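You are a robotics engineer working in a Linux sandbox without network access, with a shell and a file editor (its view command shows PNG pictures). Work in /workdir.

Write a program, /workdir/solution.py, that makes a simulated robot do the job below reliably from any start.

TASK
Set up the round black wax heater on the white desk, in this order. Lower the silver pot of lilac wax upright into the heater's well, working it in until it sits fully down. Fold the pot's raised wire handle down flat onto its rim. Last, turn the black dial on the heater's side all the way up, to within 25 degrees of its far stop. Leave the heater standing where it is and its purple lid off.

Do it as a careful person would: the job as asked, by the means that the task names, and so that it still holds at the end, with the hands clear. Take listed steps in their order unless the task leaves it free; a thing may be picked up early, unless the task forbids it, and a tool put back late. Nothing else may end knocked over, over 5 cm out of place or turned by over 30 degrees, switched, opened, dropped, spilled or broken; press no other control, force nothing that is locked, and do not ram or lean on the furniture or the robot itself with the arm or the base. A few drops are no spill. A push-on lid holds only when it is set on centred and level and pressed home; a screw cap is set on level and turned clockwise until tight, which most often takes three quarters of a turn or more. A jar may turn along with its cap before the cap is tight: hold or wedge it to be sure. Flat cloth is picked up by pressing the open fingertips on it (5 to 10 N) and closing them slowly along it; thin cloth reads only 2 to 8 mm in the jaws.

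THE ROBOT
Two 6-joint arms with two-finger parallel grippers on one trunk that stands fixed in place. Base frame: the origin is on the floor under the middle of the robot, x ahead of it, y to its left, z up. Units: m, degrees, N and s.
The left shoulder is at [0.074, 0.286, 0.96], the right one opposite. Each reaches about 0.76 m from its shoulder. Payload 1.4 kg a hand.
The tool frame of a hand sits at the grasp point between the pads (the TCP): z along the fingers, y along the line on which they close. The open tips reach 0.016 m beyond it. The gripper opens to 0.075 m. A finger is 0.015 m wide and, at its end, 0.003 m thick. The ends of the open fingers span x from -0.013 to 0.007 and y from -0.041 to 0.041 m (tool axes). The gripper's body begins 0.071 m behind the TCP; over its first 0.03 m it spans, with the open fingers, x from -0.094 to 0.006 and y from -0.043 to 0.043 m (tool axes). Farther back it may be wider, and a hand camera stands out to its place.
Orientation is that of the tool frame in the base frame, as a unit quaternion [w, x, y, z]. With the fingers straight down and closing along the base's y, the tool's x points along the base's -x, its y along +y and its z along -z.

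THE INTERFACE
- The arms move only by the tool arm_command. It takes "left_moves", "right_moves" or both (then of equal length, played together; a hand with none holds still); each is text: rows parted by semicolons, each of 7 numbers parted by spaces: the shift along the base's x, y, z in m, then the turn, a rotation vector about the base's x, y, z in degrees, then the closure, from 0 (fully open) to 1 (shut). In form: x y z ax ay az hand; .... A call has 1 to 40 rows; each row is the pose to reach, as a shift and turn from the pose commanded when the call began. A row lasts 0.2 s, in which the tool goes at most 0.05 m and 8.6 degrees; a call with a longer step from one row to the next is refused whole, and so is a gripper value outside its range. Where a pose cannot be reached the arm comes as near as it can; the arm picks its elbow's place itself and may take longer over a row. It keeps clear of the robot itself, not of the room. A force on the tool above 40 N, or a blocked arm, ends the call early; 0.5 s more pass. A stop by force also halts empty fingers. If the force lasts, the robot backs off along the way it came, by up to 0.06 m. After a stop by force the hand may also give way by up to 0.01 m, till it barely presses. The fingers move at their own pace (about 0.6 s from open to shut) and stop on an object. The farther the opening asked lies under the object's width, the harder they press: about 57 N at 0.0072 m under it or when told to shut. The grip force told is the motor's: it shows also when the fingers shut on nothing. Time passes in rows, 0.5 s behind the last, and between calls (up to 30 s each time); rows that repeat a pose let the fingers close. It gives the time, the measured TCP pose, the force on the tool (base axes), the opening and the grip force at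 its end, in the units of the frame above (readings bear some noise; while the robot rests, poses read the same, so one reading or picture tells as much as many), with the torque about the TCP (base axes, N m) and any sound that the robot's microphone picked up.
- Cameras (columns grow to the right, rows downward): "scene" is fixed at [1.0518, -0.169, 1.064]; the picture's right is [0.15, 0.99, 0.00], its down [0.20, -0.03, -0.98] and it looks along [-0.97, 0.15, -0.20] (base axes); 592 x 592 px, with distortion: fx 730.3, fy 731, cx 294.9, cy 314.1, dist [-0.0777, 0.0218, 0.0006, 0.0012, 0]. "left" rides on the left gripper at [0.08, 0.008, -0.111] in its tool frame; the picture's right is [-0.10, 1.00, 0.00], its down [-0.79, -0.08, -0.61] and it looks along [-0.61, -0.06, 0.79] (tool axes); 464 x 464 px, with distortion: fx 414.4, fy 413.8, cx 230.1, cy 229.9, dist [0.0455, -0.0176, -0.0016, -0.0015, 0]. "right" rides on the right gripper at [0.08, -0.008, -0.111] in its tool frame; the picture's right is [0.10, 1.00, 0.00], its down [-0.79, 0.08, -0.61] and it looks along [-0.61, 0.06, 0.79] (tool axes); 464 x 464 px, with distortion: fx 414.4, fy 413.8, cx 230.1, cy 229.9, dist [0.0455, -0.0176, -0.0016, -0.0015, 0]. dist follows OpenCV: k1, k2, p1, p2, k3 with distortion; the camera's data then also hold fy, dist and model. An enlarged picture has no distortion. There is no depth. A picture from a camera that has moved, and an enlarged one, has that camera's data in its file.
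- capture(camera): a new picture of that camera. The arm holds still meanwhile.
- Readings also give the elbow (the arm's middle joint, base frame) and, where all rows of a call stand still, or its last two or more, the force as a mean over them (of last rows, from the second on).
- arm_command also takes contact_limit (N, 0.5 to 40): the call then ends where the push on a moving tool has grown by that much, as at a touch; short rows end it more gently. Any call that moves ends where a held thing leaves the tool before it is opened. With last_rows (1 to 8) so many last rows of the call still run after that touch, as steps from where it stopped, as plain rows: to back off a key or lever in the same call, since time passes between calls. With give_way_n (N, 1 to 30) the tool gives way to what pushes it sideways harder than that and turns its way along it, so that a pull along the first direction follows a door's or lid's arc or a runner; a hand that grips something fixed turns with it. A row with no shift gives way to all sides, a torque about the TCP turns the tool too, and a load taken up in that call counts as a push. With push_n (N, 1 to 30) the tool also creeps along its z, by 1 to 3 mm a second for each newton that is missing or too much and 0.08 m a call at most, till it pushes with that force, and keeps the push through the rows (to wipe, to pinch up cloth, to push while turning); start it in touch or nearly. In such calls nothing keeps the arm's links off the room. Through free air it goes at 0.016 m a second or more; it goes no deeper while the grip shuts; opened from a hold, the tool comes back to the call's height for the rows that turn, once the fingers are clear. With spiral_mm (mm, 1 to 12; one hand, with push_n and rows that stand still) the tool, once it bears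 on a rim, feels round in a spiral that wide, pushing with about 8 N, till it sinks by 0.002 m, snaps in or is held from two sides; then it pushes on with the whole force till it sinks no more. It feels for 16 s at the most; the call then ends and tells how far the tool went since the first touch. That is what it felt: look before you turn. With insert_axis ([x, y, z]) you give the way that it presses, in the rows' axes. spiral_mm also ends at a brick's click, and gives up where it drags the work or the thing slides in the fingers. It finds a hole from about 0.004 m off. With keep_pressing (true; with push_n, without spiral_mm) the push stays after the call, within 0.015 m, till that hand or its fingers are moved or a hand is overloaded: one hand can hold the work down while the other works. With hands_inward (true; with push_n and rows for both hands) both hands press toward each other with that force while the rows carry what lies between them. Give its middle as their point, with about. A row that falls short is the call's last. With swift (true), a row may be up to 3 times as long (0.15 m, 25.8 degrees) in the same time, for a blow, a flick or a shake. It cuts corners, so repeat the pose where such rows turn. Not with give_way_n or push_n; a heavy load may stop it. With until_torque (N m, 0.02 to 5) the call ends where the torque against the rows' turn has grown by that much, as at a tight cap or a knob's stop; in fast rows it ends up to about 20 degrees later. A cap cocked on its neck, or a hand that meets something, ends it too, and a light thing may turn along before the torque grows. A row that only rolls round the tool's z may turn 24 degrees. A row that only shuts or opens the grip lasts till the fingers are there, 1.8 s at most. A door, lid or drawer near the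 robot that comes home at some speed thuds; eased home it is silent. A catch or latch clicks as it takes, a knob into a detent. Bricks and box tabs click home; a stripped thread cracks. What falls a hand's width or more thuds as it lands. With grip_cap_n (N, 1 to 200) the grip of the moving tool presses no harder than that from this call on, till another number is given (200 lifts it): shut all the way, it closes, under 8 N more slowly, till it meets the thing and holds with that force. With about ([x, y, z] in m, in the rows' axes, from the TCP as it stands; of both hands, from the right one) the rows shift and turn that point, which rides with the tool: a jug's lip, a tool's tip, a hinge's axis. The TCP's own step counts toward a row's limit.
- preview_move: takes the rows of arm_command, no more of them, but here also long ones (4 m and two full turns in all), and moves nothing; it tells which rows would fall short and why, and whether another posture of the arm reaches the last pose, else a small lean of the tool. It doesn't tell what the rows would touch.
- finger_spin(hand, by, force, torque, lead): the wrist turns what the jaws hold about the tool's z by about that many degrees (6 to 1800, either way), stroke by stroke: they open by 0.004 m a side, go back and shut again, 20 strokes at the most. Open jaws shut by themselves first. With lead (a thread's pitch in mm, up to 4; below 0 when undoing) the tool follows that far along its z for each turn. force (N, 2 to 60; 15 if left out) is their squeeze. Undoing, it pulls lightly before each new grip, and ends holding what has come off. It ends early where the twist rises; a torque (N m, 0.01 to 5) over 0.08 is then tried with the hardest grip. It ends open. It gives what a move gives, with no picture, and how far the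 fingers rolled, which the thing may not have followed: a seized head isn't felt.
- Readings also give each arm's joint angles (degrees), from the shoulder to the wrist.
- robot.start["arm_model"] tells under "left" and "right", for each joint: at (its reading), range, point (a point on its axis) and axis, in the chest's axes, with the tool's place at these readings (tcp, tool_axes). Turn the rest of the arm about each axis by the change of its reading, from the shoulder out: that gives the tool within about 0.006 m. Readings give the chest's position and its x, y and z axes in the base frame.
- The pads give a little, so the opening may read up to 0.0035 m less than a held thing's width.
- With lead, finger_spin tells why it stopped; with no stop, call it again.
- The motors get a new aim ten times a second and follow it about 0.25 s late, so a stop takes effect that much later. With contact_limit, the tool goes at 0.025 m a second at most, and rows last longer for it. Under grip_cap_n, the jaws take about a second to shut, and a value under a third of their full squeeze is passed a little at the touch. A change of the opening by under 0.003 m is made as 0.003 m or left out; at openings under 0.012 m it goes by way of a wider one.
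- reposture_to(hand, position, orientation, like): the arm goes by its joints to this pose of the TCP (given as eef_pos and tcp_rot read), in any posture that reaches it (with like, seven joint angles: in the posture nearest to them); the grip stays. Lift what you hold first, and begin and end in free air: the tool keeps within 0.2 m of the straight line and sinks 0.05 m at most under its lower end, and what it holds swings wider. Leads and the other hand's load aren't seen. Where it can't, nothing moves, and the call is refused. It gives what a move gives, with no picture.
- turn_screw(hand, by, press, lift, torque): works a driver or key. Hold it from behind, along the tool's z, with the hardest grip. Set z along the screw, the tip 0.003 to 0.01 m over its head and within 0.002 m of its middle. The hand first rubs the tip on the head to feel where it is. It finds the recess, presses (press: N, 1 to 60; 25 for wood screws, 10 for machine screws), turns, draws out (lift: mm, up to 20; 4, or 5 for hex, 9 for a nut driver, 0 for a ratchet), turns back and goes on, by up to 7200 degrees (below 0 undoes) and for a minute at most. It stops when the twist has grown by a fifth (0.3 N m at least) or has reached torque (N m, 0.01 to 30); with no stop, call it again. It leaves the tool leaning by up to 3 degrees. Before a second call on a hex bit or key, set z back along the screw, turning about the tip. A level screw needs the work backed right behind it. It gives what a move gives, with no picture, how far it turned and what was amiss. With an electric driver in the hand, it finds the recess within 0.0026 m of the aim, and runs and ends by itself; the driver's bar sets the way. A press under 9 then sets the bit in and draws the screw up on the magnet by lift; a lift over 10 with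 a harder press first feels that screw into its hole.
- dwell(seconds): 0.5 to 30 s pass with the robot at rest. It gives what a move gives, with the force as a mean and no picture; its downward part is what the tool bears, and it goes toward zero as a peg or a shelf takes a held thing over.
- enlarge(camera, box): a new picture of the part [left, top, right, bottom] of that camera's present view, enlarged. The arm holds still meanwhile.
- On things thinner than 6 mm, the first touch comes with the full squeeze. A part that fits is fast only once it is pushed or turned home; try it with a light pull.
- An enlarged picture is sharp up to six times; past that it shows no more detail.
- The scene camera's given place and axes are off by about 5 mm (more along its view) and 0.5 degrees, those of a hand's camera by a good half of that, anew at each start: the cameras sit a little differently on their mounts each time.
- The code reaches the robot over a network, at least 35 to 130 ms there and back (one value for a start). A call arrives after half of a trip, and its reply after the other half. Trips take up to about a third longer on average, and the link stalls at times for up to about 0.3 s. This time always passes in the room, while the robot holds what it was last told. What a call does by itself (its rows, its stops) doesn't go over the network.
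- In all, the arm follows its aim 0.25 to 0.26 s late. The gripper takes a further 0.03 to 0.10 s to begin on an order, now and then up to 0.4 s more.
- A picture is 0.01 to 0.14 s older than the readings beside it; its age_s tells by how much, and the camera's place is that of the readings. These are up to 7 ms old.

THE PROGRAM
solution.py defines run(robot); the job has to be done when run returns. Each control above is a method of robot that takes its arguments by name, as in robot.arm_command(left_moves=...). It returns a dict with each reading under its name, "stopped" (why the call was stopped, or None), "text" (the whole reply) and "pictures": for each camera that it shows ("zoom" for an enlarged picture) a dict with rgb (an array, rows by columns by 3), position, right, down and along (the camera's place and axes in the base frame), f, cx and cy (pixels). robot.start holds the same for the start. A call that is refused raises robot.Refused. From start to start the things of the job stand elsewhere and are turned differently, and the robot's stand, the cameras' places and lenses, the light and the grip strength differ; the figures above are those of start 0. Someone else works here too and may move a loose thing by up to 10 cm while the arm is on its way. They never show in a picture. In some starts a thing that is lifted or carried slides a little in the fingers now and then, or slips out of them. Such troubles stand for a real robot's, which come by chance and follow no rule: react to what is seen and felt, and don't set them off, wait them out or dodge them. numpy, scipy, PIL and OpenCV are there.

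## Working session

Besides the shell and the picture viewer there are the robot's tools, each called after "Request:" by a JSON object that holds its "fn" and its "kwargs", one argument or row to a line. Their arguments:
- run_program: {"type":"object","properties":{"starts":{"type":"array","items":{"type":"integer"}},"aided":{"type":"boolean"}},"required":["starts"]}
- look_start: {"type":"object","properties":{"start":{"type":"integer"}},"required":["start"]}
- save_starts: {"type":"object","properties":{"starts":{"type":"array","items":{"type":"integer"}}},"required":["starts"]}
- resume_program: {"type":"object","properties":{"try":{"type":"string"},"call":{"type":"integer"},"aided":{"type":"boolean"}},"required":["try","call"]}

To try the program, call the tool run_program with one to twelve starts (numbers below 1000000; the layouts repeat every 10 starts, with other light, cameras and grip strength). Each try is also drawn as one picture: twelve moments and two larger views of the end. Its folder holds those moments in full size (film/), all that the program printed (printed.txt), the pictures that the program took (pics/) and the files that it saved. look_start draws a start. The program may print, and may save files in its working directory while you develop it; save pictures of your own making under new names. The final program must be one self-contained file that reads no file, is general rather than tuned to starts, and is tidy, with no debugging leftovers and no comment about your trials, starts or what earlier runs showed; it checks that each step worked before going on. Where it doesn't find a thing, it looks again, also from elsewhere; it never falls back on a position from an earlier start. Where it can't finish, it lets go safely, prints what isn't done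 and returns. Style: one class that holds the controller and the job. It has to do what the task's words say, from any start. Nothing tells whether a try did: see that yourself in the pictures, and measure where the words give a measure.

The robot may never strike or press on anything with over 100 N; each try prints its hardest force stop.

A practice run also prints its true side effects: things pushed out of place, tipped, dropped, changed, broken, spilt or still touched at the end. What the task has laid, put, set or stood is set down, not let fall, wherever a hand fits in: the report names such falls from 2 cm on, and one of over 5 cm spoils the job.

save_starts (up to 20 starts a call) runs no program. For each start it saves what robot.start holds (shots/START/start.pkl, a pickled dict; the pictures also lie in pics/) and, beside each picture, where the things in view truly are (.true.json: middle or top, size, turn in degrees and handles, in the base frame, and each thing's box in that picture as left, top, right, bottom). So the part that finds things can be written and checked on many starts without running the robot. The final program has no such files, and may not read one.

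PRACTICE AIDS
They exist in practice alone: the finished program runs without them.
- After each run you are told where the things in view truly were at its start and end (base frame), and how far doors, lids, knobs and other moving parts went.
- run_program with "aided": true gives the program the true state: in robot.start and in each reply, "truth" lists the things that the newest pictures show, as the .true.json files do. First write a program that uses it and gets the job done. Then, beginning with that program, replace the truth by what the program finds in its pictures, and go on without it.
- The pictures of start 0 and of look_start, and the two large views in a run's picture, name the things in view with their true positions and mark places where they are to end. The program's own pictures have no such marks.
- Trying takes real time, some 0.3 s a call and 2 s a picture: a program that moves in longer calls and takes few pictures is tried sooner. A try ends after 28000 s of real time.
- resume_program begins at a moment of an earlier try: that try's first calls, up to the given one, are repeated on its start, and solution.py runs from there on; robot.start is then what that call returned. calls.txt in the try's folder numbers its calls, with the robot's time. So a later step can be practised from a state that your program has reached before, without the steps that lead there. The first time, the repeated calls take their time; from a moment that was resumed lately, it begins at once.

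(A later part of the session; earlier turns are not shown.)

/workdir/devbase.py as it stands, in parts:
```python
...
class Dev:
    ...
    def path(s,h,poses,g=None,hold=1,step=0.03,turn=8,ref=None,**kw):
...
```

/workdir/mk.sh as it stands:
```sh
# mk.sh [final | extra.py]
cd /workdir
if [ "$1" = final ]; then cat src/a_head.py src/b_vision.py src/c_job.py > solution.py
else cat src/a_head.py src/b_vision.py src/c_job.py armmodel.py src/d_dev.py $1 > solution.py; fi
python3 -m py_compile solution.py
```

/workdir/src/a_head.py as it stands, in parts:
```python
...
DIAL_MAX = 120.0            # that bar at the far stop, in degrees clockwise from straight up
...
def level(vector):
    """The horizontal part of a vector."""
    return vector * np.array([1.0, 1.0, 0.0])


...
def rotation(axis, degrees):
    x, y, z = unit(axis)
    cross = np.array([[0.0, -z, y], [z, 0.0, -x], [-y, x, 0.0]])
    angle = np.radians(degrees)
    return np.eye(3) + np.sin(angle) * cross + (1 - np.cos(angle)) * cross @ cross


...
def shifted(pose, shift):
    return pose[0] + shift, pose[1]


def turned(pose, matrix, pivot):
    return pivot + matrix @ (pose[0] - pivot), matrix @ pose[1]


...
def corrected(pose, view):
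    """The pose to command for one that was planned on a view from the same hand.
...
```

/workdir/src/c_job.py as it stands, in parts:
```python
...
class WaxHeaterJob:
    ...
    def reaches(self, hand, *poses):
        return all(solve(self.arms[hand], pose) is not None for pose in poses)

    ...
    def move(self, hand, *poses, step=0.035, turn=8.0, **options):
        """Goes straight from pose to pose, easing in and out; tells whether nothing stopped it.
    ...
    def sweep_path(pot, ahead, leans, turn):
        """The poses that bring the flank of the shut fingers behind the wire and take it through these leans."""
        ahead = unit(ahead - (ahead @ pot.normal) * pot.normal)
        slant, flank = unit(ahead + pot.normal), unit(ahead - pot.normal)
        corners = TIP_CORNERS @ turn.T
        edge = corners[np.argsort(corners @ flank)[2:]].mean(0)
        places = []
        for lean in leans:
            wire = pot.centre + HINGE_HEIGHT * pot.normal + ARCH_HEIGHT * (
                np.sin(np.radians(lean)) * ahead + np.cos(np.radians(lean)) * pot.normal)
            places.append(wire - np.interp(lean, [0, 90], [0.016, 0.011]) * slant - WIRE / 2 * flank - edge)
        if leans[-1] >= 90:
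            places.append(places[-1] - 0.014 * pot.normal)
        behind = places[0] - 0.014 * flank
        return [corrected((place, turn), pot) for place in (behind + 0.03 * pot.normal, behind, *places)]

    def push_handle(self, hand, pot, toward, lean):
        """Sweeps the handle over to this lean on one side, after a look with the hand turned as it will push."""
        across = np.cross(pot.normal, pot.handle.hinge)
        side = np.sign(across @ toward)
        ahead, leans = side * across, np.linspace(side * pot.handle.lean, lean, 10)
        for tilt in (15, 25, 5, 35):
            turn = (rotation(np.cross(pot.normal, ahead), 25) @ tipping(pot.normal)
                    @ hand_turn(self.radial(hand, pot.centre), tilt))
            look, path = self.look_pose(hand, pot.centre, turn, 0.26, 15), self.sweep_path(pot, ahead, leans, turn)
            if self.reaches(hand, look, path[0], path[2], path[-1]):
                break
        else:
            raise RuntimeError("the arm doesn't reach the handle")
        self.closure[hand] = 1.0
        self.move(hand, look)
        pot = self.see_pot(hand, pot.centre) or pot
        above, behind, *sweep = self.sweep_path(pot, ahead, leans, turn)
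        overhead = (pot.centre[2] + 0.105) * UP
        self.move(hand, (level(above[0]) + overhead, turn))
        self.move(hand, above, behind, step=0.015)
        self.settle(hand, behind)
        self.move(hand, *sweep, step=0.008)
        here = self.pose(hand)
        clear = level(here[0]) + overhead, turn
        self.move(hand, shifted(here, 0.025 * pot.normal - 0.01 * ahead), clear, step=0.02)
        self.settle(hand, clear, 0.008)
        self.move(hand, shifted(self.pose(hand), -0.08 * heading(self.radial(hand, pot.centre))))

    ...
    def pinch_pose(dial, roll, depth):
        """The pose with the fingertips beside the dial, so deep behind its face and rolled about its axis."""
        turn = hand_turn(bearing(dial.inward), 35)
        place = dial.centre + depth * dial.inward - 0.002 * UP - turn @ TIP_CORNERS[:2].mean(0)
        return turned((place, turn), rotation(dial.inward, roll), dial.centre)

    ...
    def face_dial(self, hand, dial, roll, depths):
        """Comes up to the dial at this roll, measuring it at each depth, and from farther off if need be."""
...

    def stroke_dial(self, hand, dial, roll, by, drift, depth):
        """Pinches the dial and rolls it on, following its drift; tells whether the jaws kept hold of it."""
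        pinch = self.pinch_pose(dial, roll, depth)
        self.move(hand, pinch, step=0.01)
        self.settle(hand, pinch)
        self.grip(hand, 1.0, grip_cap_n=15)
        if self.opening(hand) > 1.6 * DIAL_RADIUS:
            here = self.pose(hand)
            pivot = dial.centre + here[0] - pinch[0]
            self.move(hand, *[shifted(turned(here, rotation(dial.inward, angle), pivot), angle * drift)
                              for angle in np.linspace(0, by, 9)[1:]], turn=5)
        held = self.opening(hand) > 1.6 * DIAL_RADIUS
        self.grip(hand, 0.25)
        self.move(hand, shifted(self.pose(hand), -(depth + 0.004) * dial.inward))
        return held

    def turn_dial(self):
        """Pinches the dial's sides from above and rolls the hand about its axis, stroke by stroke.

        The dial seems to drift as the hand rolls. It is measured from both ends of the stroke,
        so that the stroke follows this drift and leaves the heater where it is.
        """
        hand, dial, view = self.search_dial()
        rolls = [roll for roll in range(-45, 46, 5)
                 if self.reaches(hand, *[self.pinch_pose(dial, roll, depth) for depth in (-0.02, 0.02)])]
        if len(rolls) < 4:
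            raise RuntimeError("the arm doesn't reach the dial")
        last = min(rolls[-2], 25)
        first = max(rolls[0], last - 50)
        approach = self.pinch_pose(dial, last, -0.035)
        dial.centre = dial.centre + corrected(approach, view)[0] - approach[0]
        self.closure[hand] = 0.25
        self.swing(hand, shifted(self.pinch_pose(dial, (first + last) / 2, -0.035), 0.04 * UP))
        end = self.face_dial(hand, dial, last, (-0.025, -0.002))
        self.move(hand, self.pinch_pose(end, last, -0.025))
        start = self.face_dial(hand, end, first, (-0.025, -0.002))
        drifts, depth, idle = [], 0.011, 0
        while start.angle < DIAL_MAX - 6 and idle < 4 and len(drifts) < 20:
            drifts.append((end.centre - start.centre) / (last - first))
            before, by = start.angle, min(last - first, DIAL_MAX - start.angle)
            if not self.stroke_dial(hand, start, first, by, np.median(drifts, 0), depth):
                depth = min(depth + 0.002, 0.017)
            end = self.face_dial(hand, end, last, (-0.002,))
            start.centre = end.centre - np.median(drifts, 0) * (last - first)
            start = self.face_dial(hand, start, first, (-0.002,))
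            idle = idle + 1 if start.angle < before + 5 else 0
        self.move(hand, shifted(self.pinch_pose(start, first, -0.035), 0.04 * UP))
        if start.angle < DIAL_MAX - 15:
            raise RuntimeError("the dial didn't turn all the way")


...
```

Request:
{"fn": "run_program", "kwargs": {
  "starts": [25,21,26,28],
  "aided": true
}}

```text
start 25: the program ran to its end; ended at 200 s after 146 calls; force stops 0; side effects: none; picture: runs/013_start25/film.png
truly, at the start (base frame, m): wax pot middle [0.596, -0.04, 0.773], turned -67.0 degrees; wax heater well top [0.382, 0.107, 0.764], turned -45.0 degrees; pot handle middle [0.596, -0.04, 0.846], turned to 90.0 degrees (shut 0.0, open 100.0); heater dial middle [0.42, 0.021, 0.786], turned to 0.0 degrees (shut 0.0, open 240.0); wax heater middle [0.382, 0.107, 0.783], turned -45.0 degrees; wax heater cord middle [0.452, 0.158, 0.747]; wax heater plug middle [0.498, 0.219, 0.76], turned -27.0 degrees; wax heater lid middle [0.219, 0.318, 0.76], turned -45.0 degrees; round mouse mat middle [0.529, 0.284, 0.741], turned -45.0 degrees; mouse middle [0.519, 0.341, 0.761], turned -37.0 degrees; silver striped mouse middle [0.578, 0.291, 0.761], turned -31.0 degrees; mouse cord middle [0.506, 0.385, 0.752]
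truly, at the end (base frame, m): wax pot middle [0.388, 0.113, 0.797], turned -29.0 degrees; wax heater well top [0.385, 0.114, 0.764], turned -44.0 degrees; pot handle middle [0.406, 0.145, 0.833], turned to -0.0 degrees (shut 0.0, open 100.0); heater dial middle [0.425, 0.028, 0.786], turned to 234.6 degrees (shut 0.0, open 240.0); wax heater lid middle [0.219, 0.318, 0.76], turned -45.0 degrees; screw middle [0.313, 0.518, 0.742], turned -25.0 degrees; mouse cord middle [0.506, 0.385, 0.752]; mouse middle [0.519, 0.341, 0.761], turned -37.0 degrees; scooter handlebar middle [0.414, -0.536, 0.791], turned to 0.1 degrees (shut 0.0, open -66.0); wax heater plug middle [0.498, 0.219, 0.761], turned -27.0 degrees; round mouse mat middle [0.529, 0.284, 0.741], turned -45.0 degrees; wax heater middle [0.385, 0.114, 0.783], turned -44.0 degrees; wax heater cord middle [0.454, 0.161, 0.747]; silver striped mouse middle [0.578, 0.291, 0.761], turned -31.0 degrees; fuse box cover middle [0.402, 0.774, 0.815], turned -47.0 degrees
truly, parts that move: pot handle turns from 0 (shut) to 100 (open) degrees: 90 at the start, -0 to 90 on the way, -0 at the end; heater dial turns from 0 (shut) to 240 (open) degrees: 0 at the start, 0 to 234.6 on the way, 234.6 at the end; ctrl key slides from 0 (shut) to 3 (open) mm: -0 at the start, -0 to -0 on the way, -0 at the end; fn key slides from 0 (shut) to 3 (open) mm: -0 at the start, -0 to -0 on the way, -0 at the end; shift key slides from 0 (shut) to 3 (open) mm: -0 at the start, -0 to -0 on the way, -0 at the end; alt key slides from 0 (shut) to 3 (open) mm: -0 at the start, -0 to -0 on the way, -0 at the end; z key slides from 0 (shut) to 3 (open) mm: -0 at the start, -0 to -0 on the way, -0 at the end; x key slides from 0 (shut) to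 3 (open) mm: -0 at the start, -0 to -0 on the way, -0 at the end
Done: the pot is seated, its handle is flat and the dial is turned up.

start 21: the program ran to its end; ended at 272 s after 181 calls; force stops 0; side effects: none; picture: runs/013_start21/film.png
truly, at the start (base frame, m): wax pot middle [0.558, -0.177, 0.773], turned -171.0 degrees; wax heater well top [0.417, 0.001, 0.764], turned -45.0 degrees; pot handle middle [0.558, -0.177, 0.846], turned to 90.0 degrees (shut 0.0, open 100.0); heater dial middle [0.455, -0.085, 0.786], turned to 0.0 degrees (shut 0.0, open 240.0); wax heater middle [0.417, 0.001, 0.783], turned -45.0 degrees; wax heater lid middle [0.255, 0.212, 0.76], turned -45.0 degrees; wax heater cord middle [0.487, 0.052, 0.747]; wax heater plug middle [0.533, 0.113, 0.76], turned -27.0 degrees; round mouse mat middle [0.564, 0.178, 0.741], turned -45.0 degrees; mouse middle [0.554, 0.235, 0.761], turned -37.0 degrees; scooter handlebar middle [0.45, -0.642, 0.791], turned to 0.1 degrees (shut 0.0, open -66.0); mouse cord middle [0.541, 0.279, 0.752]; silver striped mouse middle [0.614, 0.185, 0.761], turned -31.0 degrees
truly, at the end (base frame, m): wax pot middle [0.42, 0.003, 0.797], turned -140.0 degrees; wax heater well top [0.418, 0.001, 0.764], turned -45.0 degrees; pot handle middle [0.443, -0.025, 0.834], turned to 0.8 degrees (shut 0.0, open 100.0); heater dial middle [0.456, -0.086, 0.786], turned to 240.0 degrees (shut 0.0, open 240.0); wax heater lid middle [0.255, 0.212, 0.76], turned -45.0 degrees; mouse cord middle [0.541, 0.279, 0.752]; wax heater middle [0.418, 0.001, 0.783], turned -45.0 degrees; primer tin middle [0.561, 0.534, 0.778], turned -51.0 degrees; mouse middle [0.554, 0.235, 0.761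], turned -37.0 degrees; round mouse mat middle [0.564, 0.178, 0.741], turned -45.0 degrees; wax heater plug middle [0.534, 0.113, 0.761], turned -27.0 degrees; scooter handlebar middle [0.45, -0.642, 0.791], turned to 0.1 degrees (shut 0.0, open -66.0); silver striped mouse middle [0.614, 0.185, 0.761], turned -31.0 degrees
truly, parts that move: pot handle turns from 0 (shut) to 100 (open) degrees: 90 at the start, 0.8 to 91.5 on the way, 0.8 at the end; heater dial turns from 0 (shut) to 240 (open) degrees: 0 at the start, 0 to 240 on the way, 240 at the end; scooter handlebar turns from 0 (shut) to -66 (open) degrees: 0.1 at the start, 0.1 to 0.1 on the way, 0.1 at the end; fn key slides from 0 (shut) to 3 (open) mm: -0 at the start, -0 to -0 on the way, -0 at the end; alt key slides from 0 (shut) to 3 (open) mm: -0 at the start, -0 to -0 on the way, -0 at the end; z key slides from 0 (shut) to 3 (open) mm: -0 at the start, -0 to -0 on the way, -0 at the end; x key slides from 0 (shut) to 3 (open) mm: -0 at the start, -0 to -0 on the way, -0 at the end; space key slides from 0 (shut) to 3 (open) mm: -0 at the start, -0 to -0 on the way, -0 at the end
Done: the pot is seated, its handle is flat and the dial is turned up.

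start 26: the program ran to its end; ended at 221 s after 149 calls; force stops 0; side effects: none; picture: runs/013_start26/film.png
truly, at the start (base frame, m): wax pot middle [0.682, -0.041, 0.773], turned 158.0 degrees; wax heater well top [0.417, 0.072, 0.764], turned -45.0 degrees; pot handle middle [0.682, -0.041, 0.846], turned to 90.0 degrees (shut 0.0, open 100.0); heater dial middle [0.455, -0.014, 0.786], turned to 0.0 degrees (shut 0.0, open 240.0); wax heater middle [0.417, 0.072, 0.783], turned -45.0 degrees; wax heater lid middle [0.254, 0.283, 0.76], turned -45.0 degrees; wax heater cord middle [0.487, 0.123, 0.747]; wax heater plug middle [0.533, 0.184, 0.76], turned -27.0 degrees; round mouse mat middle [0.564, 0.249, 0.741], turned -45.0 degrees; mouse middle [0.554, 0.306, 0.761], turned -37.0 degrees; mouse cord middle [0.541, 0.35, 0.752]; silver striped mouse middle [0.614, 0.256, 0.761], turned -31.0 degrees
truly, at the end (base frame, m): wax pot middle [0.41, 0.065, 0.797], turned 141.0 degrees; wax heater well top [0.407, 0.064, 0.764], turned -51.0 degrees; pot handle middle [0.387, 0.037, 0.833], turned to 0.4 degrees (shut 0.0, open 100.0); heater dial middle [0.436, -0.026, 0.786], turned to 239.9 degrees (shut 0.0, open 240.0); wax heater lid middle [0.254, 0.283, 0.76], turned -45.0 degrees; mouse cord middle [0.541, 0.35, 0.752]; mouse middle [0.554, 0.306, 0.761], turned -37.0 degrees; lacquer tin lid middle [0.561, 0.605, 0.888], turned -51.0 degrees; fixing kit box middle [0.36, 0.668, 0.762], turned -47.0 degrees; lacquer tin middle [0.561, 0.605, 0.854], turned -51.0 degrees; scooter handlebar middle [0.45, -0.571, 0.791], turned to 0.1 degrees (shut 0.0, open -66.0); wax heater plug middle [0.534, 0.183, 0.76], turned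 -25.0 degrees; round mouse mat middle [0.564, 0.249, 0.741], turned -45.0 degrees; wax heater middle [0.407, 0.064, 0.783], turned -51.0 degrees; wax heater cord middle [0.491, 0.12, 0.747]; narrow paint brush middle [0.631, 0.398, 0.773], turned -48.0 degrees
truly, parts that move: pot handle turns from 0 (shut) to 100 (open) degrees: 90 at the start, 0.4 to 100 on the way, 0.4 at the end; heater dial turns from 0 (shut) to 240 (open) degrees: 0 at the start, 0 to 239.9 on the way, 239.9 at the end; ctrl key slides from 0 (shut) to 3 (open) mm: -0 at the start, -0 to -0 on the way, -0 at the end; fn key slides from 0 (shut) to 3 (open) mm: -0 at the start, -0 to -0 on the way, -0 at the end; shift key slides from 0 (shut) to 3 (open) mm: -0 at the start, -0 to -0 on the way, -0 at the end; alt key slides from 0 (shut) to 3 (open) mm: -0 at the start, -0 to -0 on the way, -0 at the end; caps key slides from 0 (shut) to 3 (open) mm: -0 at the start, -0 to -0 on the way, -0 at the end; z key slides from 0 (shut) to 3 (open) mm: -0 at the start, -0 to -0 on the way, -0 at the end
Done: the pot is seated, its handle is flat and the dial is turned up.

start 28: the program ran to its end; ended at 258 s after 178 calls; force stops 0; side effects: none; picture: runs/013_start28/film.png
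truly, at the start (base frame, m): wax pot middle [0.657, -0.153, 0.773], turned 96.0 degrees; wax heater well top [0.417, 0.001, 0.764], turned -45.0 degrees; pot handle middle [0.657, -0.153, 0.846], turned to 90.0 degrees (shut 0.0, open 100.0); heater dial middle [0.455, -0.085, 0.786], turned to 0.0 degrees (shut 0.0, open 240.0); wax heater middle [0.417, 0.001, 0.783], turned -45.0 degrees; wax heater lid middle [0.255, 0.212, 0.76], turned -45.0 degrees; wax heater cord middle [0.487, 0.052, 0.747]; wax heater plug middle [0.533, 0.113, 0.76], turned -27.0 degrees; round mouse mat middle [0.564, 0.178, 0.741], turned -45.0 degrees; mouse middle [0.554, 0.235, 0.761], turned -37.0 degrees; mouse cord middle [0.541, 0.279, 0.752]; silver striped mouse middle [0.614, 0.185, 0.761], turned -31.0 degrees; scooter handlebar middle [0.45, -0.642, 0.791], turned to 0.1 degrees (shut 0.0, open -66.0); screw middle [0.348, 0.411, 0.742], turned -25.0 degrees
truly, at the end (base frame, m): wax pot middle [0.412, -0.006, 0.797], turned 41.0 degrees; wax heater well top [0.409, -0.008, 0.764], turned -50.0 degrees; pot handle middle [0.388, 0.022, 0.834], turned to 0.9 degrees (shut 0.0, open 100.0); heater dial middle [0.44, -0.097, 0.786], turned to 240.0 degrees (shut 0.0, open 240.0); screw middle [0.348, 0.411, 0.742], turned -25.0 degrees; wax heater lid middle [0.255, 0.212, 0.76], turned -45.0 degrees; mouse cord middle [0.541, 0.279, 0.752]; wax heater middle [0.409, -0.008, 0.783], turned -50.0 degrees; mouse middle [0.554, 0.235, 0.761], turned -37.0 degrees; round mouse mat middle [0.564, 0.178, 0.741], turned -45.0 degrees; wax heater plug middle [0.535, 0.112, 0.76], turned -23.0 degrees; scooter handlebar middle [0.45, -0.642, 0.791], turned to 0.1 degrees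 (shut 0.0, open -66.0); silver striped mouse middle [0.614, 0.185, 0.761], turned -31.0 degrees
truly, parts that move: pot handle turns from 0 (shut) to 100 (open) degrees: 90 at the start, 0.9 to 96.1 on the way, 0.9 at the end; heater dial turns from 0 (shut) to 240 (open) degrees: 0 at the start, 0 to 240 on the way, 240 at the end; scooter handlebar turns from 0 (shut) to -66 (open) degrees: 0.1 at the start, 0.1 to 0.1 on the way, 0.1 at the end; fn key slides from 0 (shut) to 3 (open) mm: -0 at the start, -0 to -0 on the way, -0 at the end; ctrl key slides from 0 (shut) to 3 (open) mm: -0 at the start, -0 to -0 on the way, -0 at the end; alt key slides from 0 (shut) to 3 (open) mm: -0 at the start, -0 to -0 on the way, -0 at the end; space key slides from 0 (shut) to 3 (open) mm: -0 at the start, -0 to -0 on the way, -0 at the end; z key slides from 0 (shut) to 3 (open) mm: -0 at the start, -0 to -0 on the way, -0 at the end
Done: the pot is seated, its handle is flat and the dial is turned up.
```

```bash
cd /workdir && sed -n '/DIAL0/,$p' runs/013_start26/log.txt | sed 's/T pot-well.* heater/heater/' | cut -c1-170 | head -50; for s in 21 28; do echo $s; grep "HANDLE\|POT.*push" runs/013_start$s/log.txt | cut -c1-170; done
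```

```text
 DIAL0 right [ 0.453 -0.015  0.785] angle -117 score 0.35 az 116.6 heater [0.417 0.072] dial 0.0
#83 t119 r swing<turn_dial [ 0.476 -0.054  0.833] err [7.3 4.5 4.4] [-0. -1.  0.] F [0.2, -0.8, 1.4] w 0.056 
#84 t121 r face_dial<turn_dial [ 0.464 -0.048  0.788] err [-2.5 0.1 -0.8] [1. 0. 0.] F [-6.5, -2.8, 0.9] w 0.056 [0.417, 0.072]
  DIAL 031_r_see_dial_turn_dial ('[6.6 -3.9 4.2]', '[454.7 -15.4 787.2]', 'angle -2 score 0.62') heater [0.417 0.072] dial 0.0
#86 t122 r face_dial<turn_dial [ 0.463 -0.031  0.793] err [-0.1 0.3 -0.4] [-0.  0. -0.] F [-1.2, -1.7, 0.3] w 0.056 [0.417, 0.072]
  DIAL 032_r_see_dial_turn_dial ('[2.4 0.0 0.3]', '[457.0 -15.4 787.5]', 'angle 1 score 0.66') heater [0.417 0.072] dial 0.0
#88 t123 r turn_dial<run [ 0.475 -0.048  0.793] err [-1.2 4.0 -0.4] [-0. -0.  0.] F [3.2, 0.2, -0.8] w 0.056 [0.417, 0.072]
#89 t126 r face_dial<turn_dial [ 0.47  -0.059  0.783] err [-1.7 -4.4 -8.4] [-1.  1. -0.] F [2.2, 1.1, -1.6] w 0.056 [0.417, 0.072]
  DIAL 033_r_see_dial_turn_dial ('[2.6 -0.6 -4.5]', '[459.6 -16.0 783.0]', 'angle 2 score 0.62') heater [0.417 0.072] dial 0.0
#91 t127 r face_dial<turn_dial [ 0.464 -0.036  0.789] err [0.5 -1.7 1.9] [ 0. -0.  0.] F [2.6, 1.0, -0.9] w 0.056 [0.417, 0.072]
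  DIAL 034_r_see_dial_turn_dial ('[-0.1 2.3 1.3]', '[459.5 -13.7 784.3]', 'angle -2 score 0.64') heater [0.417 0.072] dial 0.0
#93 t129 r stroke_dial<turn_dial [ 0.458 -0.02   0.79 ] err [-0.3 0.6 1.6] [ 0. -0.  0.] F [-1.4, -1.7, 0.7] w 0.056 [0.417, 0.072]
#94 t132 r GRIP 1.0 w 0.0328 15.7 moved [2.1 1.2 1.9] heater [0.417 0.072] dial 0.2
#95 t136 r stroke_dial<turn_dial [ 0.461 -0.02   0.794] err [-0.2 -2.1 -2.8] [-1. -1.  0.] F [-11.6, -4.0, -0.7] w 0.0328 [0.416, 0.071]
#96 t137 r GRIP 0.25 w 0.0558 0.0 moved [-0.9 0.5 0.5] heater [0.416 0.071] dial 49.3
#97 t138 r stroke_dial<turn_dial [ 0.468 -0.031  0.799] err [0.8 2.1 4.6] [ 0.  0. -0.] F [-6.3, -1.0, 0.1] w 0.0558 [0.416, 0.071]
#98 t140 r face_dial<turn_dial [ 0.465 -0.032  0.795] err [-0.7 -0.3 1.2] [-0. -0. -0.] F [-6.7, -1.6, 1.9] w 0.0558 [0.416, 0.071]
  DIAL 035_r_see_dial_turn_dial ('[-1.0 -3.2 -0.4]', '[456.0 -18.6 787.1]', 'angle 46 score 0.69') heater [0.416 0.071] dial 49.3
#100 t142 r face_dial<turn_dial [ 0.463 -0.035  0.781] err [-0.2 0.4 -7.0] [-0.  1.  0.] F [1.2, 0.7, -0.6] w 0.0558 [0.416, 0.071]
  DIAL 036_r_see_dial_turn_dial ('[-0.0 0.2 0.4]', '[458.5 -16.7 784.4]', 'angle 45 score 0.65') heater [0.416 0.071] dial 49.3
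#102 t144 r stroke_dial<turn_dial [ 0.456 -0.027  0.782] err [-1.0 -3.9 -6.3] [-0.  1. -0.] F [3.1, -0.5, -2.9] w 0.0558 [0.416, 0.071]
#103 t145 r settle<stroke_dial [ 0.456 -0.021  0.79 ] err [-0.6 2.4 1.1] [ 1. -0.  0.] F [3.4, 0.2, -2.1] w 0.0558 
#104 t146 r settle<stroke_dial [ 0.457 -0.023  0.791] err [-0.3 0.5 2.4] [ 0. -0.  0.] F [0.4, 0.9, -2.8] w 0.0558 
#105 t147 r settle<stroke_dial [ 0.456 -0.023  0.791] err [-0.4 0.6 2.3] [ 0. -0.  0.] F [0.7, 0.3, 0.0] w 0.0558 
#106 t150 r GRIP 1.0 w 0.0335 9.6 moved [2.2 0.2 1.8] heater [0.416 0.071] dial 49.3
#107 t154 r stroke_dial<turn_dial [ 0.46  -0.024  0.795] err [-0.8 -2.1 -2.6] [-1.  0.  0.] F [-7.5, -2.0, -2.1] w 0.0335 [0.415, 0.07]
#108 t155 r GRIP 0.25 w 0.0566 0.1 moved [1.5 1.0 3.6] heater [0.415 0.07 ] dial 98.8
#109 t156 r stroke_dial<turn_dial [ 0.467 -0.035  0.8  ] err [-1.4 1.2 1.8] [ 0. -0.  0.] F [-7.1, -1.9, 0.8] w 0.0566 [0.415, 0.07]
#110 t157 r face_dial<turn_dial [ 0.466 -0.034  0.795] err [1.5 0.4 1.3] [ 0. -0. -0.] F [6.3, 2.5, 0.5] w 0.0566 [0.415, 0.07]
  DIAL 037_r_see_dial_turn_dial ('[-2.8 -1.8 0.1]', '[453.2 -20.4 787.3]', 'angle 96 score 0.66') heater [0.415 0.07 ] dial 98.8
#112 t160 r face_dial<turn_dial [ 0.46  -0.037  0.785] err [0.3 -0.1 -4.0] [-0.  0.  0.] F [2.9, 1.6, 0.0] w 0.0566 [0.415, 0.07]
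  DIAL 038_r_see_dial_turn_dial ('[-0.2 -0.4 0.1]', '[455.5 -19.1 784.4]', 'angle 91 score 0.62') heater [0.415 0.07 ] dial 98.8
#114 t162 r stroke_dial<turn_dial [ 0.452 -0.029  0.783] err [-2.1 -3.5 -6.2] [-0.  1.  0.] F [3.5, 1.3, -3.0] w 0.0566 [0.415, 0.07]
#115 t163 r settle<stroke_dial [ 0.454 -0.024  0.79 ] err [0.3 1.5 1.2] [ 1. -0. -0.] F [3.5, 0.3, -2.6] w 0.0566 
#116 t166 r GRIP 1.0 w 0.0333 15.5 moved [1.2 1.4 2.2] heater [0.415 0.07 ] dial 98.5
#117 t169 r stroke_dial<turn_dial [ 0.455 -0.025  0.797] err [-1.9 -3.1 -0.1] [-1. -0.  0.] F [-5.5, -2.4, -2.2] w 0.0328 [0.413, 0.068]
#118 t171 r GRIP 0.25 w 0.0567 0.0 moved [-0.3 0.5 0.0] heater [0.413 0.068] dial 141.3
#119 t172 r stroke_dial<turn_dial [ 0.465 -0.034  0.805] err [3.7 4.2 8.5] [ 1. -1.  0.] F [2.4, 1.8, -0.5] w 0.0567 [0.413, 0.068]
#120 t173 r face_dial<turn_dial [ 0.46  -0.037  0.794] err [-1.5 -0.3 0.2] [-0.  0. -0.] F [2.7, 1.2, 0.8] w 0.0567 [0.413, 0.068]
  DIAL 039_r_see_dial_turn_dial ('[-4.5 -2.4 -0.1]', '[448.7 -22.8 787.1]', 'angle 139 score 0.66') heater [0.413 0.068] dial 141.3
#122 t176 r face_dial<turn_dial [ 0.455 -0.04   0.784] err [-0.2 -0.8 -5.0] [-0.  1.  0.] F [2.1, 0.5, 0.4] w 0.0567 [0.413, 0.068]
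  DIAL 040_r_see_dial_turn_dial ('[-0.6 0.3 0.1]', '[450.6 -20.8 784.3]', 'angle 134 score 0.63') heater [0.413 0.068] dial 141.3
#124 t178 r stroke_dial<turn_dial [ 0.448 -0.029  0.784] err [-1.5 -1.1 -5.0] [-0.  1.  0.] F [4.6, 1.2, -3.2] w 0.0567 [0.413, 0.068]
#125 t179 r settle<stroke_dial [ 0.449 -0.028  0.787] err [-0.2 -0.9 -1.7] [ 0.  0. -0.] F [2.3, 0.4, -3.2] w 0.0567 
#126 t182 r GRIP 1.0 w 0.0335 15.4 moved [2.9 1.5 4.3] heater [0.413 0.068] dial 141.7
#127 t186 r stroke_dial<turn_dial [ 0.45  -0.03   0.793] err [-4.2 -3.9 -2.5] [-1.  1. -0.] F [-7.1, -2.8, -2.4] w 0.0334 [0.409, 0.065]
#128 t187 r GRIP 0.25 w 0.0564 0.0 moved [1.3 1.1 0.9] heater [0.409 0.065] dial 193.1
#129 t188 r stroke_dial<turn_dial [ 0.458 -0.042  0.797] err [0.1 0.9 2.7] [ 0. -0. -0.] F [-3.9, -2.2, 0.2] w 0.0564 [0.409, 0.065]
#130 t189 r face_dial<turn_dial [ 0.46  -0.037  0.8  ] err [2.8 1.8 7.0] [ 1. -1.  0.] F [-1.3, 0.6, 1.7] w 0.0564 [0.409, 0.065]
  DIAL 041_r_see_dial_turn_dial ('[-5.7 -3.8 -0.2]', '[443.0 -26.7 787.0]', 'angle 194 score 0.68') heater [0.409 0.065] dial 193.1
21
 HANDLE prior 41 yaw 42 lean 0.5 score 0.61 T pot-well [2.0 3.0 0.0] tilt 0 yaw -140.0 h 90.5 heater [0.417 0.001] dial 0.0
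  POT  023_r_see_pot_push_handle ('0.89', '[-8.7 -5.9 4.9]', '(2.0 1.4)') guess off [-3.3 1.9 8.1]
 HANDLE prior 42 yaw 42 lean 0.5 score 0.61 T pot-well [2.0 3.0 0.0] tilt 0 yaw -140.0 h 90.5 heater [0.417 0.001] dial 0.0
  POT  025_r_see_pot_push_handle ('0.81', '[-5.7 -9.0 5.5]', '(1.1 0.6)') guess off [-0.0 -1.8 8.9]
 HANDLE prior 42 yaw 41 lean -22.5 score 0.70 T pot-well [2.0 3.0 0.0] tilt 0 yaw -140.0 h 67.8 heater [0.417 0.001] dial 0.0
  POT  027_r_see_pot_push_handle ('0.79', '[-5.5 -7.5 4.1]', '(0.7 0.2)') guess off [1.6 -1.8 7.2]
 HANDLE prior 41 yaw 35 lean -89.5 score 0.61 T pot-well [2.0 3.0 0.0] tilt 0 yaw -140.0 h 1.4 heater [0.417 0.001] dial 0.0
28
 HANDLE prior 44 yaw 47 lean 1.0 score 0.61 T pot-well [3.0 2.0 0.0] tilt 0 yaw 46.0 h 89.2 heater [0.417 0.001] dial 0.0
  POT  022_r_see_pot_push_handle ('0.92', '[-3.7 22.5 17.4]', '(-3.5 -1.9)') guess off [-4.4 12.5 -2.9]
 HANDLE prior 47 yaw 46 lean 17.5 score 0.64 T pot-well [3.0 2.0 0.0] tilt 0 yaw 46.0 h 72.0 heater [0.417 0.001] dial 0.0
  POT  024_r_see_pot_push_handle ('0.94', '[-3.3 22.7 17.3]', '(-3.6 -1.9)') guess off [-4.2 13.7 -2.9]
 HANDLE prior 46 yaw 51 lean 89.5 score 0.55 T pot-well [3.0 2.0 0.0] tilt 0 yaw 46.0 h 1.3 heater [0.417 0.001] dial 0.0
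```

```bash
cd /workdir && sed -n '/HANDLE/,/DIAL0/p' runs/013_start21/log.txt | sed 's/T pot-well.* h / h /' | cut -c1-170 | head -40; ls runs/013_start21/film
```

```text
 HANDLE prior 41 yaw 42 lean 0.5 score 0.61  h 90.5 heater [0.417 0.001] dial 0.0
#53 t66 r push_handle<fold_handle [ 0.344 -0.002  0.937] err [0.8 -2.2 1.6] [ 1. -0.  1.] F [-2.1, -4.3, -1.0] w 0.0 
  POT  023_r_see_pot_push_handle ('0.89', '[-8.7 -5.9 4.9]', '(2.0 1.4)') guess off [-3.3 1.9 8.1]
#55 t68 r push_handle<fold_handle [ 0.419 -0.016  0.942] err [-1.0 1.9 1.7] [-0. -1. -0.] F [-4.5, -5.0, -1.4] w 0.0 
#56 t70 r push_handle<fold_handle [ 0.421 -0.016  0.918] err [1.2 1.1 4.8] [ 0. -0. -0.] F [0.0, 0.2, 0.9] w 0.0 
#57 t71 r settle<push_handle [ 0.42  -0.019  0.909] err [-0.4 -1.1 -3.8] [-0.  0. -0.] F [-3.6, -3.7, 0.2] w 0.0 
#58 t72 r settle<push_handle [ 0.42  -0.018  0.909] err [-0.5 -0.9 -3.7] [-0.  0.  0.] F [-2.0, -1.8, -0.8] w 0.0 
#59 t73 r settle<push_handle [ 0.419 -0.018  0.91 ] err [-0.6 -0.9 -3.5] [-0.  0.  0.] F [-1.8, -1.5, -2.5] w 0.0 
#60 t75 r push_handle<fold_handle [0.398 0.009 0.904] err [2.1 -0.0 6.1] [ 1.  0. -0.] F [-3.3, -6.1, -0.7] w 0.0 
#61 t77 r push_handle<fold_handle [0.399 0.009 0.939] err [0.8 -0.8 -0.6] [ 0. -0.  0.] F [-3.2, -7.0, -2.6] w 0.0 
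#62 t78 r push_handle<fold_handle [ 0.337 -0.041  0.932] err [-1.0 1.8 -6.8] [-1.  1.  0.] F [2.2, 2.5, -0.8] w 0.0 
#63 t81 r swing<look_at [ 0.34  -0.073  0.916] err [-0.0 1.8 4.0] [ 0.  0. -1.] F [1.9, 1.8, 0.0] w 0.0749 
  POT  024_r_see_pot_see_handle ('0.83', '[-5.7 -7.2 -3.3]', '(0.7 0.9)') guess off [-0.2 3.0 -3.3]
 HANDLE prior 42 yaw 42 lean 0.5 score 0.61  h 90.5 heater [0.417 0.001] dial 0.0
#65 t84 r push_handle<fold_handle [ 0.408 -0.075  0.938] err [-1.7 -1.0 2.5] [ 0. -1.  0.] F [-7.9, -2.9, -2.7] w 0.0 
  POT  025_r_see_pot_push_handle ('0.81', '[-5.7 -9.0 5.5]', '(1.1 0.6)') guess off [-0.0 -1.8 8.9]
#67 t86 r push_handle<fold_handle [0.4   0.004 0.942] err [2.4 -2.0 1.1] [ 1. -0.  0.] F [-5.7, -4.3, -2.4] w 0.0 
#68 t88 r push_handle<fold_handle [0.397 0.007 0.915] err [0.3 0.8 2.9] [-0.  0. -0.] F [1.2, -0.4, 1.8] w 0.0 
#69 t88 r settle<push_handle [0.397 0.006 0.912] err [0.2 0.5 -0.3] [-0.  0. -0.] F [-1.9, -1.1, 0.5] w 0.0 
#70 t91 r push_handle<fold_handle [ 0.421 -0.022  0.894] err [-2.1 1.5 -2.6] [-1. -0. -0.] F [-8.7, -2.7, -1.6] w 0.0 
#71 t93 r push_handle<fold_handle [ 0.42  -0.022  0.936] err [-1.2 0.0 -4.5] [-0.  0.  0.] F [-4.9, -0.8, -1.0] w 0.0 
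#72 t94 r push_handle<fold_handle [ 0.36  -0.074  0.933] err [1.8 -0.6 -3.0] [-0.  1. -0.] F [4.7, 2.5, 0.7] w 0.0 
#73 t97 r swing<look_at [ 0.341 -0.076  0.915] err [1.0 -1.2 2.8] [ 0. -0.  1.] F [2.7, 0.8, -1.7] w 0.0746 
  POT  026_r_see_pot_see_handle ('0.86', '[-7.1 -5.8 -3.1]', '(0.7 1.0)') guess off [-1.7 4.4 -3.1]
 HANDLE prior 42 yaw 41 lean -22.5 score 0.70  h 67.8 heater [0.417 0.001] dial 0.0
#75 t100 r push_handle<fold_handle [ 0.405 -0.072  0.938] err [-2.4 0.8 3.2] [ 0. -1. -1.] F [-5.0, -0.7, -1.1] w 0.0 
  POT  027_r_see_pot_push_handle ('0.79', '[-5.5 -7.5 4.1]', '(0.7 0.2)') guess off [1.6 -1.8 7.2]
#77 t102 r push_handle<fold_handle [ 0.415 -0.014  0.94 ] err [2.4 -3.1 0.7] [ 1. -0.  0.] F [-5.8, -3.4, -2.1] w 0.0 
#78 t103 r push_handle<fold_handle [ 0.413 -0.009  0.912] err [0.7 2.2 4.6] [ 0. -0.  0.] F [0.1, -0.2, 1.2] w 0.0 
#79 t104 r settle<push_handle [ 0.412 -0.01   0.907] err [-0.3 1.2 0.1] [0. 0. 0.] F [1.1, -1.1, 1.0] w 0.0 
#80 t109 r push_handle<fold_handle [ 0.446 -0.042  0.84 ] err [1.2 5.9 8.4] [ 1. -0. -0.] F [0.0, 0.7, 4.8] w 0.0 
#81 t111 r push_handle<fold_handle [ 0.442 -0.047  0.923] err [-3.9 -5.0 -16.0] [-1.  1. -0.] F [-5.2, -1.6, -1.9] w 0.0 
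#82 t112 r settle<push_handle [ 0.447 -0.043  0.939] err [0.8 -0.9 -0.0] [-0. -1.  0.] F [-3.0, -0.4, -1.1] w 0.0 
#83 t114 r push_handle<fold_handle [ 0.387 -0.094  0.935] err [0.9 0.6 -3.9] [-1.  1. -0.] F [4.7, 1.1, 0.8] w 0.0 
#84 t116 r swing<look_at [ 0.34  -0.075  0.915] err [0.3 -1.3 2.9] [ 0. -0.  1.] F [3.6, 1.4, 1.1] w 0.0749 
  POT  028_r_see_pot_see_handle ('0.78', '[-7.0 -6.0 -3.1]', '(0.7 1.0)') guess off [-1.5 4.2 -3.1]
 HANDLE prior 41 yaw 35 lean -89.5 score 0.61  h 1.4 heater [0.417 0.001] dial 0.0
#86 t118 l swing<park [0.295 0.386 1.   ] err [-0.4 0.9 0.2] [0. 0. 0.] F [2.6, 1.0, 1.3] w 0.0749 
#87 t121 r swing<look_at [ 0.424 -0.202  0.915] err [-2.2 -0.3 2.0] [-0. -1. -0.] F [-2.9, 0.9, -0.6] w 0.0749 
  POT  029_r_see_pot_search_dial ('0.83', '[-0.6 -10.8 2.5]', '(0.7 0.5)') guess off [4.9 -0.7 2.5]
00_0s.png
01_9s.png
02_25s.png
03_45s.png
04_68s.png
05_87s.png
06_116s.png
07_138s.png
08_163s.png
09_194s.png
10_233s.png
11_272s.png
```

```bash
cd /workdir && python3 - <<'EOF'
c=open('src/c_job.py').read()
c=c.replace('''"""The poses that bring the flank of the shut fingers behind the wire and take it through these leans."""''','''"""The poses that bring the flank of the shut fingers down to the wire's arc and along it by these leans."""''')
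c=c.replace("[0.016, 0.011]","[0.022, 0.011]")
c=c.replace('''        behind = places[0] - 0.014 * flank
        return [corrected((place, turn), pot) for place in (behind + 0.03 * pot.normal, behind, *places)]
''','''        return [corrected((place, turn), pot) for place in (places[0] + 0.03 * pot.normal, *places)]
''')
c=c.replace("np.linspace(side * pot.handle.lean, lean, 10)","np.linspace(side * pot.handle.lean - 18, lean, 12)")
c=c.replace("self.reaches(hand, look, path[0], path[2], path[-1])","self.reaches(hand, look, path[0], path[1], path[-1])")
c=c.replace('''    def stroke_dial(self, hand, dial, roll, by, drift, depth):
        """Pinches the dial and rolls it on, following its drift; tells whether the jaws kept hold of it."""
''','''    def stroke_dial(self, hand, dial, roll, by, shift, depth):
        """Pinches the dial and rolls it on while the hand shifts; tells whether the jaws kept hold of it."""
''')
c=c.replace('''            self.move(hand, *[shifted(turned(here, rotation(dial.inward, angle), pivot), angle * drift)
                              for angle in np.linspace(0, by, 9)[1:]], turn=5)
''','''            self.move(hand, *[shifted(turned(here, rotation(dial.inward, share * by), pivot), share * shift)
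                              for share in np.linspace(0, 1, 9)[1:]], turn=5)
''')
old=c[c.index("        drifts, depth, idle = [], 0.011, 0"):c.index("        self.move(hand, shifted(self.pinch_pose(start, first, -0.035)")]
new='''        home, drifts, depth, idle = start.centre, [], 0.012, 0
        while start.angle < DIAL_MAX - 6 and idle < 4 and len(drifts) < 20:
            drifts.append(end.centre - start.centre)
            drift, homeward = np.median(drifts, 0), np.clip(level(home - start.centre), -0.005, 0.005)
            before, by = start.angle, min(last - first, DIAL_MAX - start.angle)
            if not self.stroke_dial(hand, start, first, by, drift * by / (last - first) + homeward, depth):
                depth = min(depth + 0.002, 0.018)
            end = self.face_dial(hand, end, last, (-0.002,))
            start.centre = end.centre - drift
            start = self.face_dial(hand, start, first, (-0.002,))
            idle = idle + 1 if start.angle < before + 5 else 0
'''
c=c.replace(old,new)
c=c.replace('''        The dial seems to drift as the hand rolls. It is measured from both ends of the stroke,
        so that the stroke follows this drift and leaves the heater where it is.
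''','''        The dial seems to drift as the hand rolls, and the heater slides easily. So the dial is measured
        from both ends of each stroke, which then follows that drift and takes back any slide.
''')
open('src/c_job.py','w').write(c)
EOF
sh mk.sh
```

```text
(no output)
```

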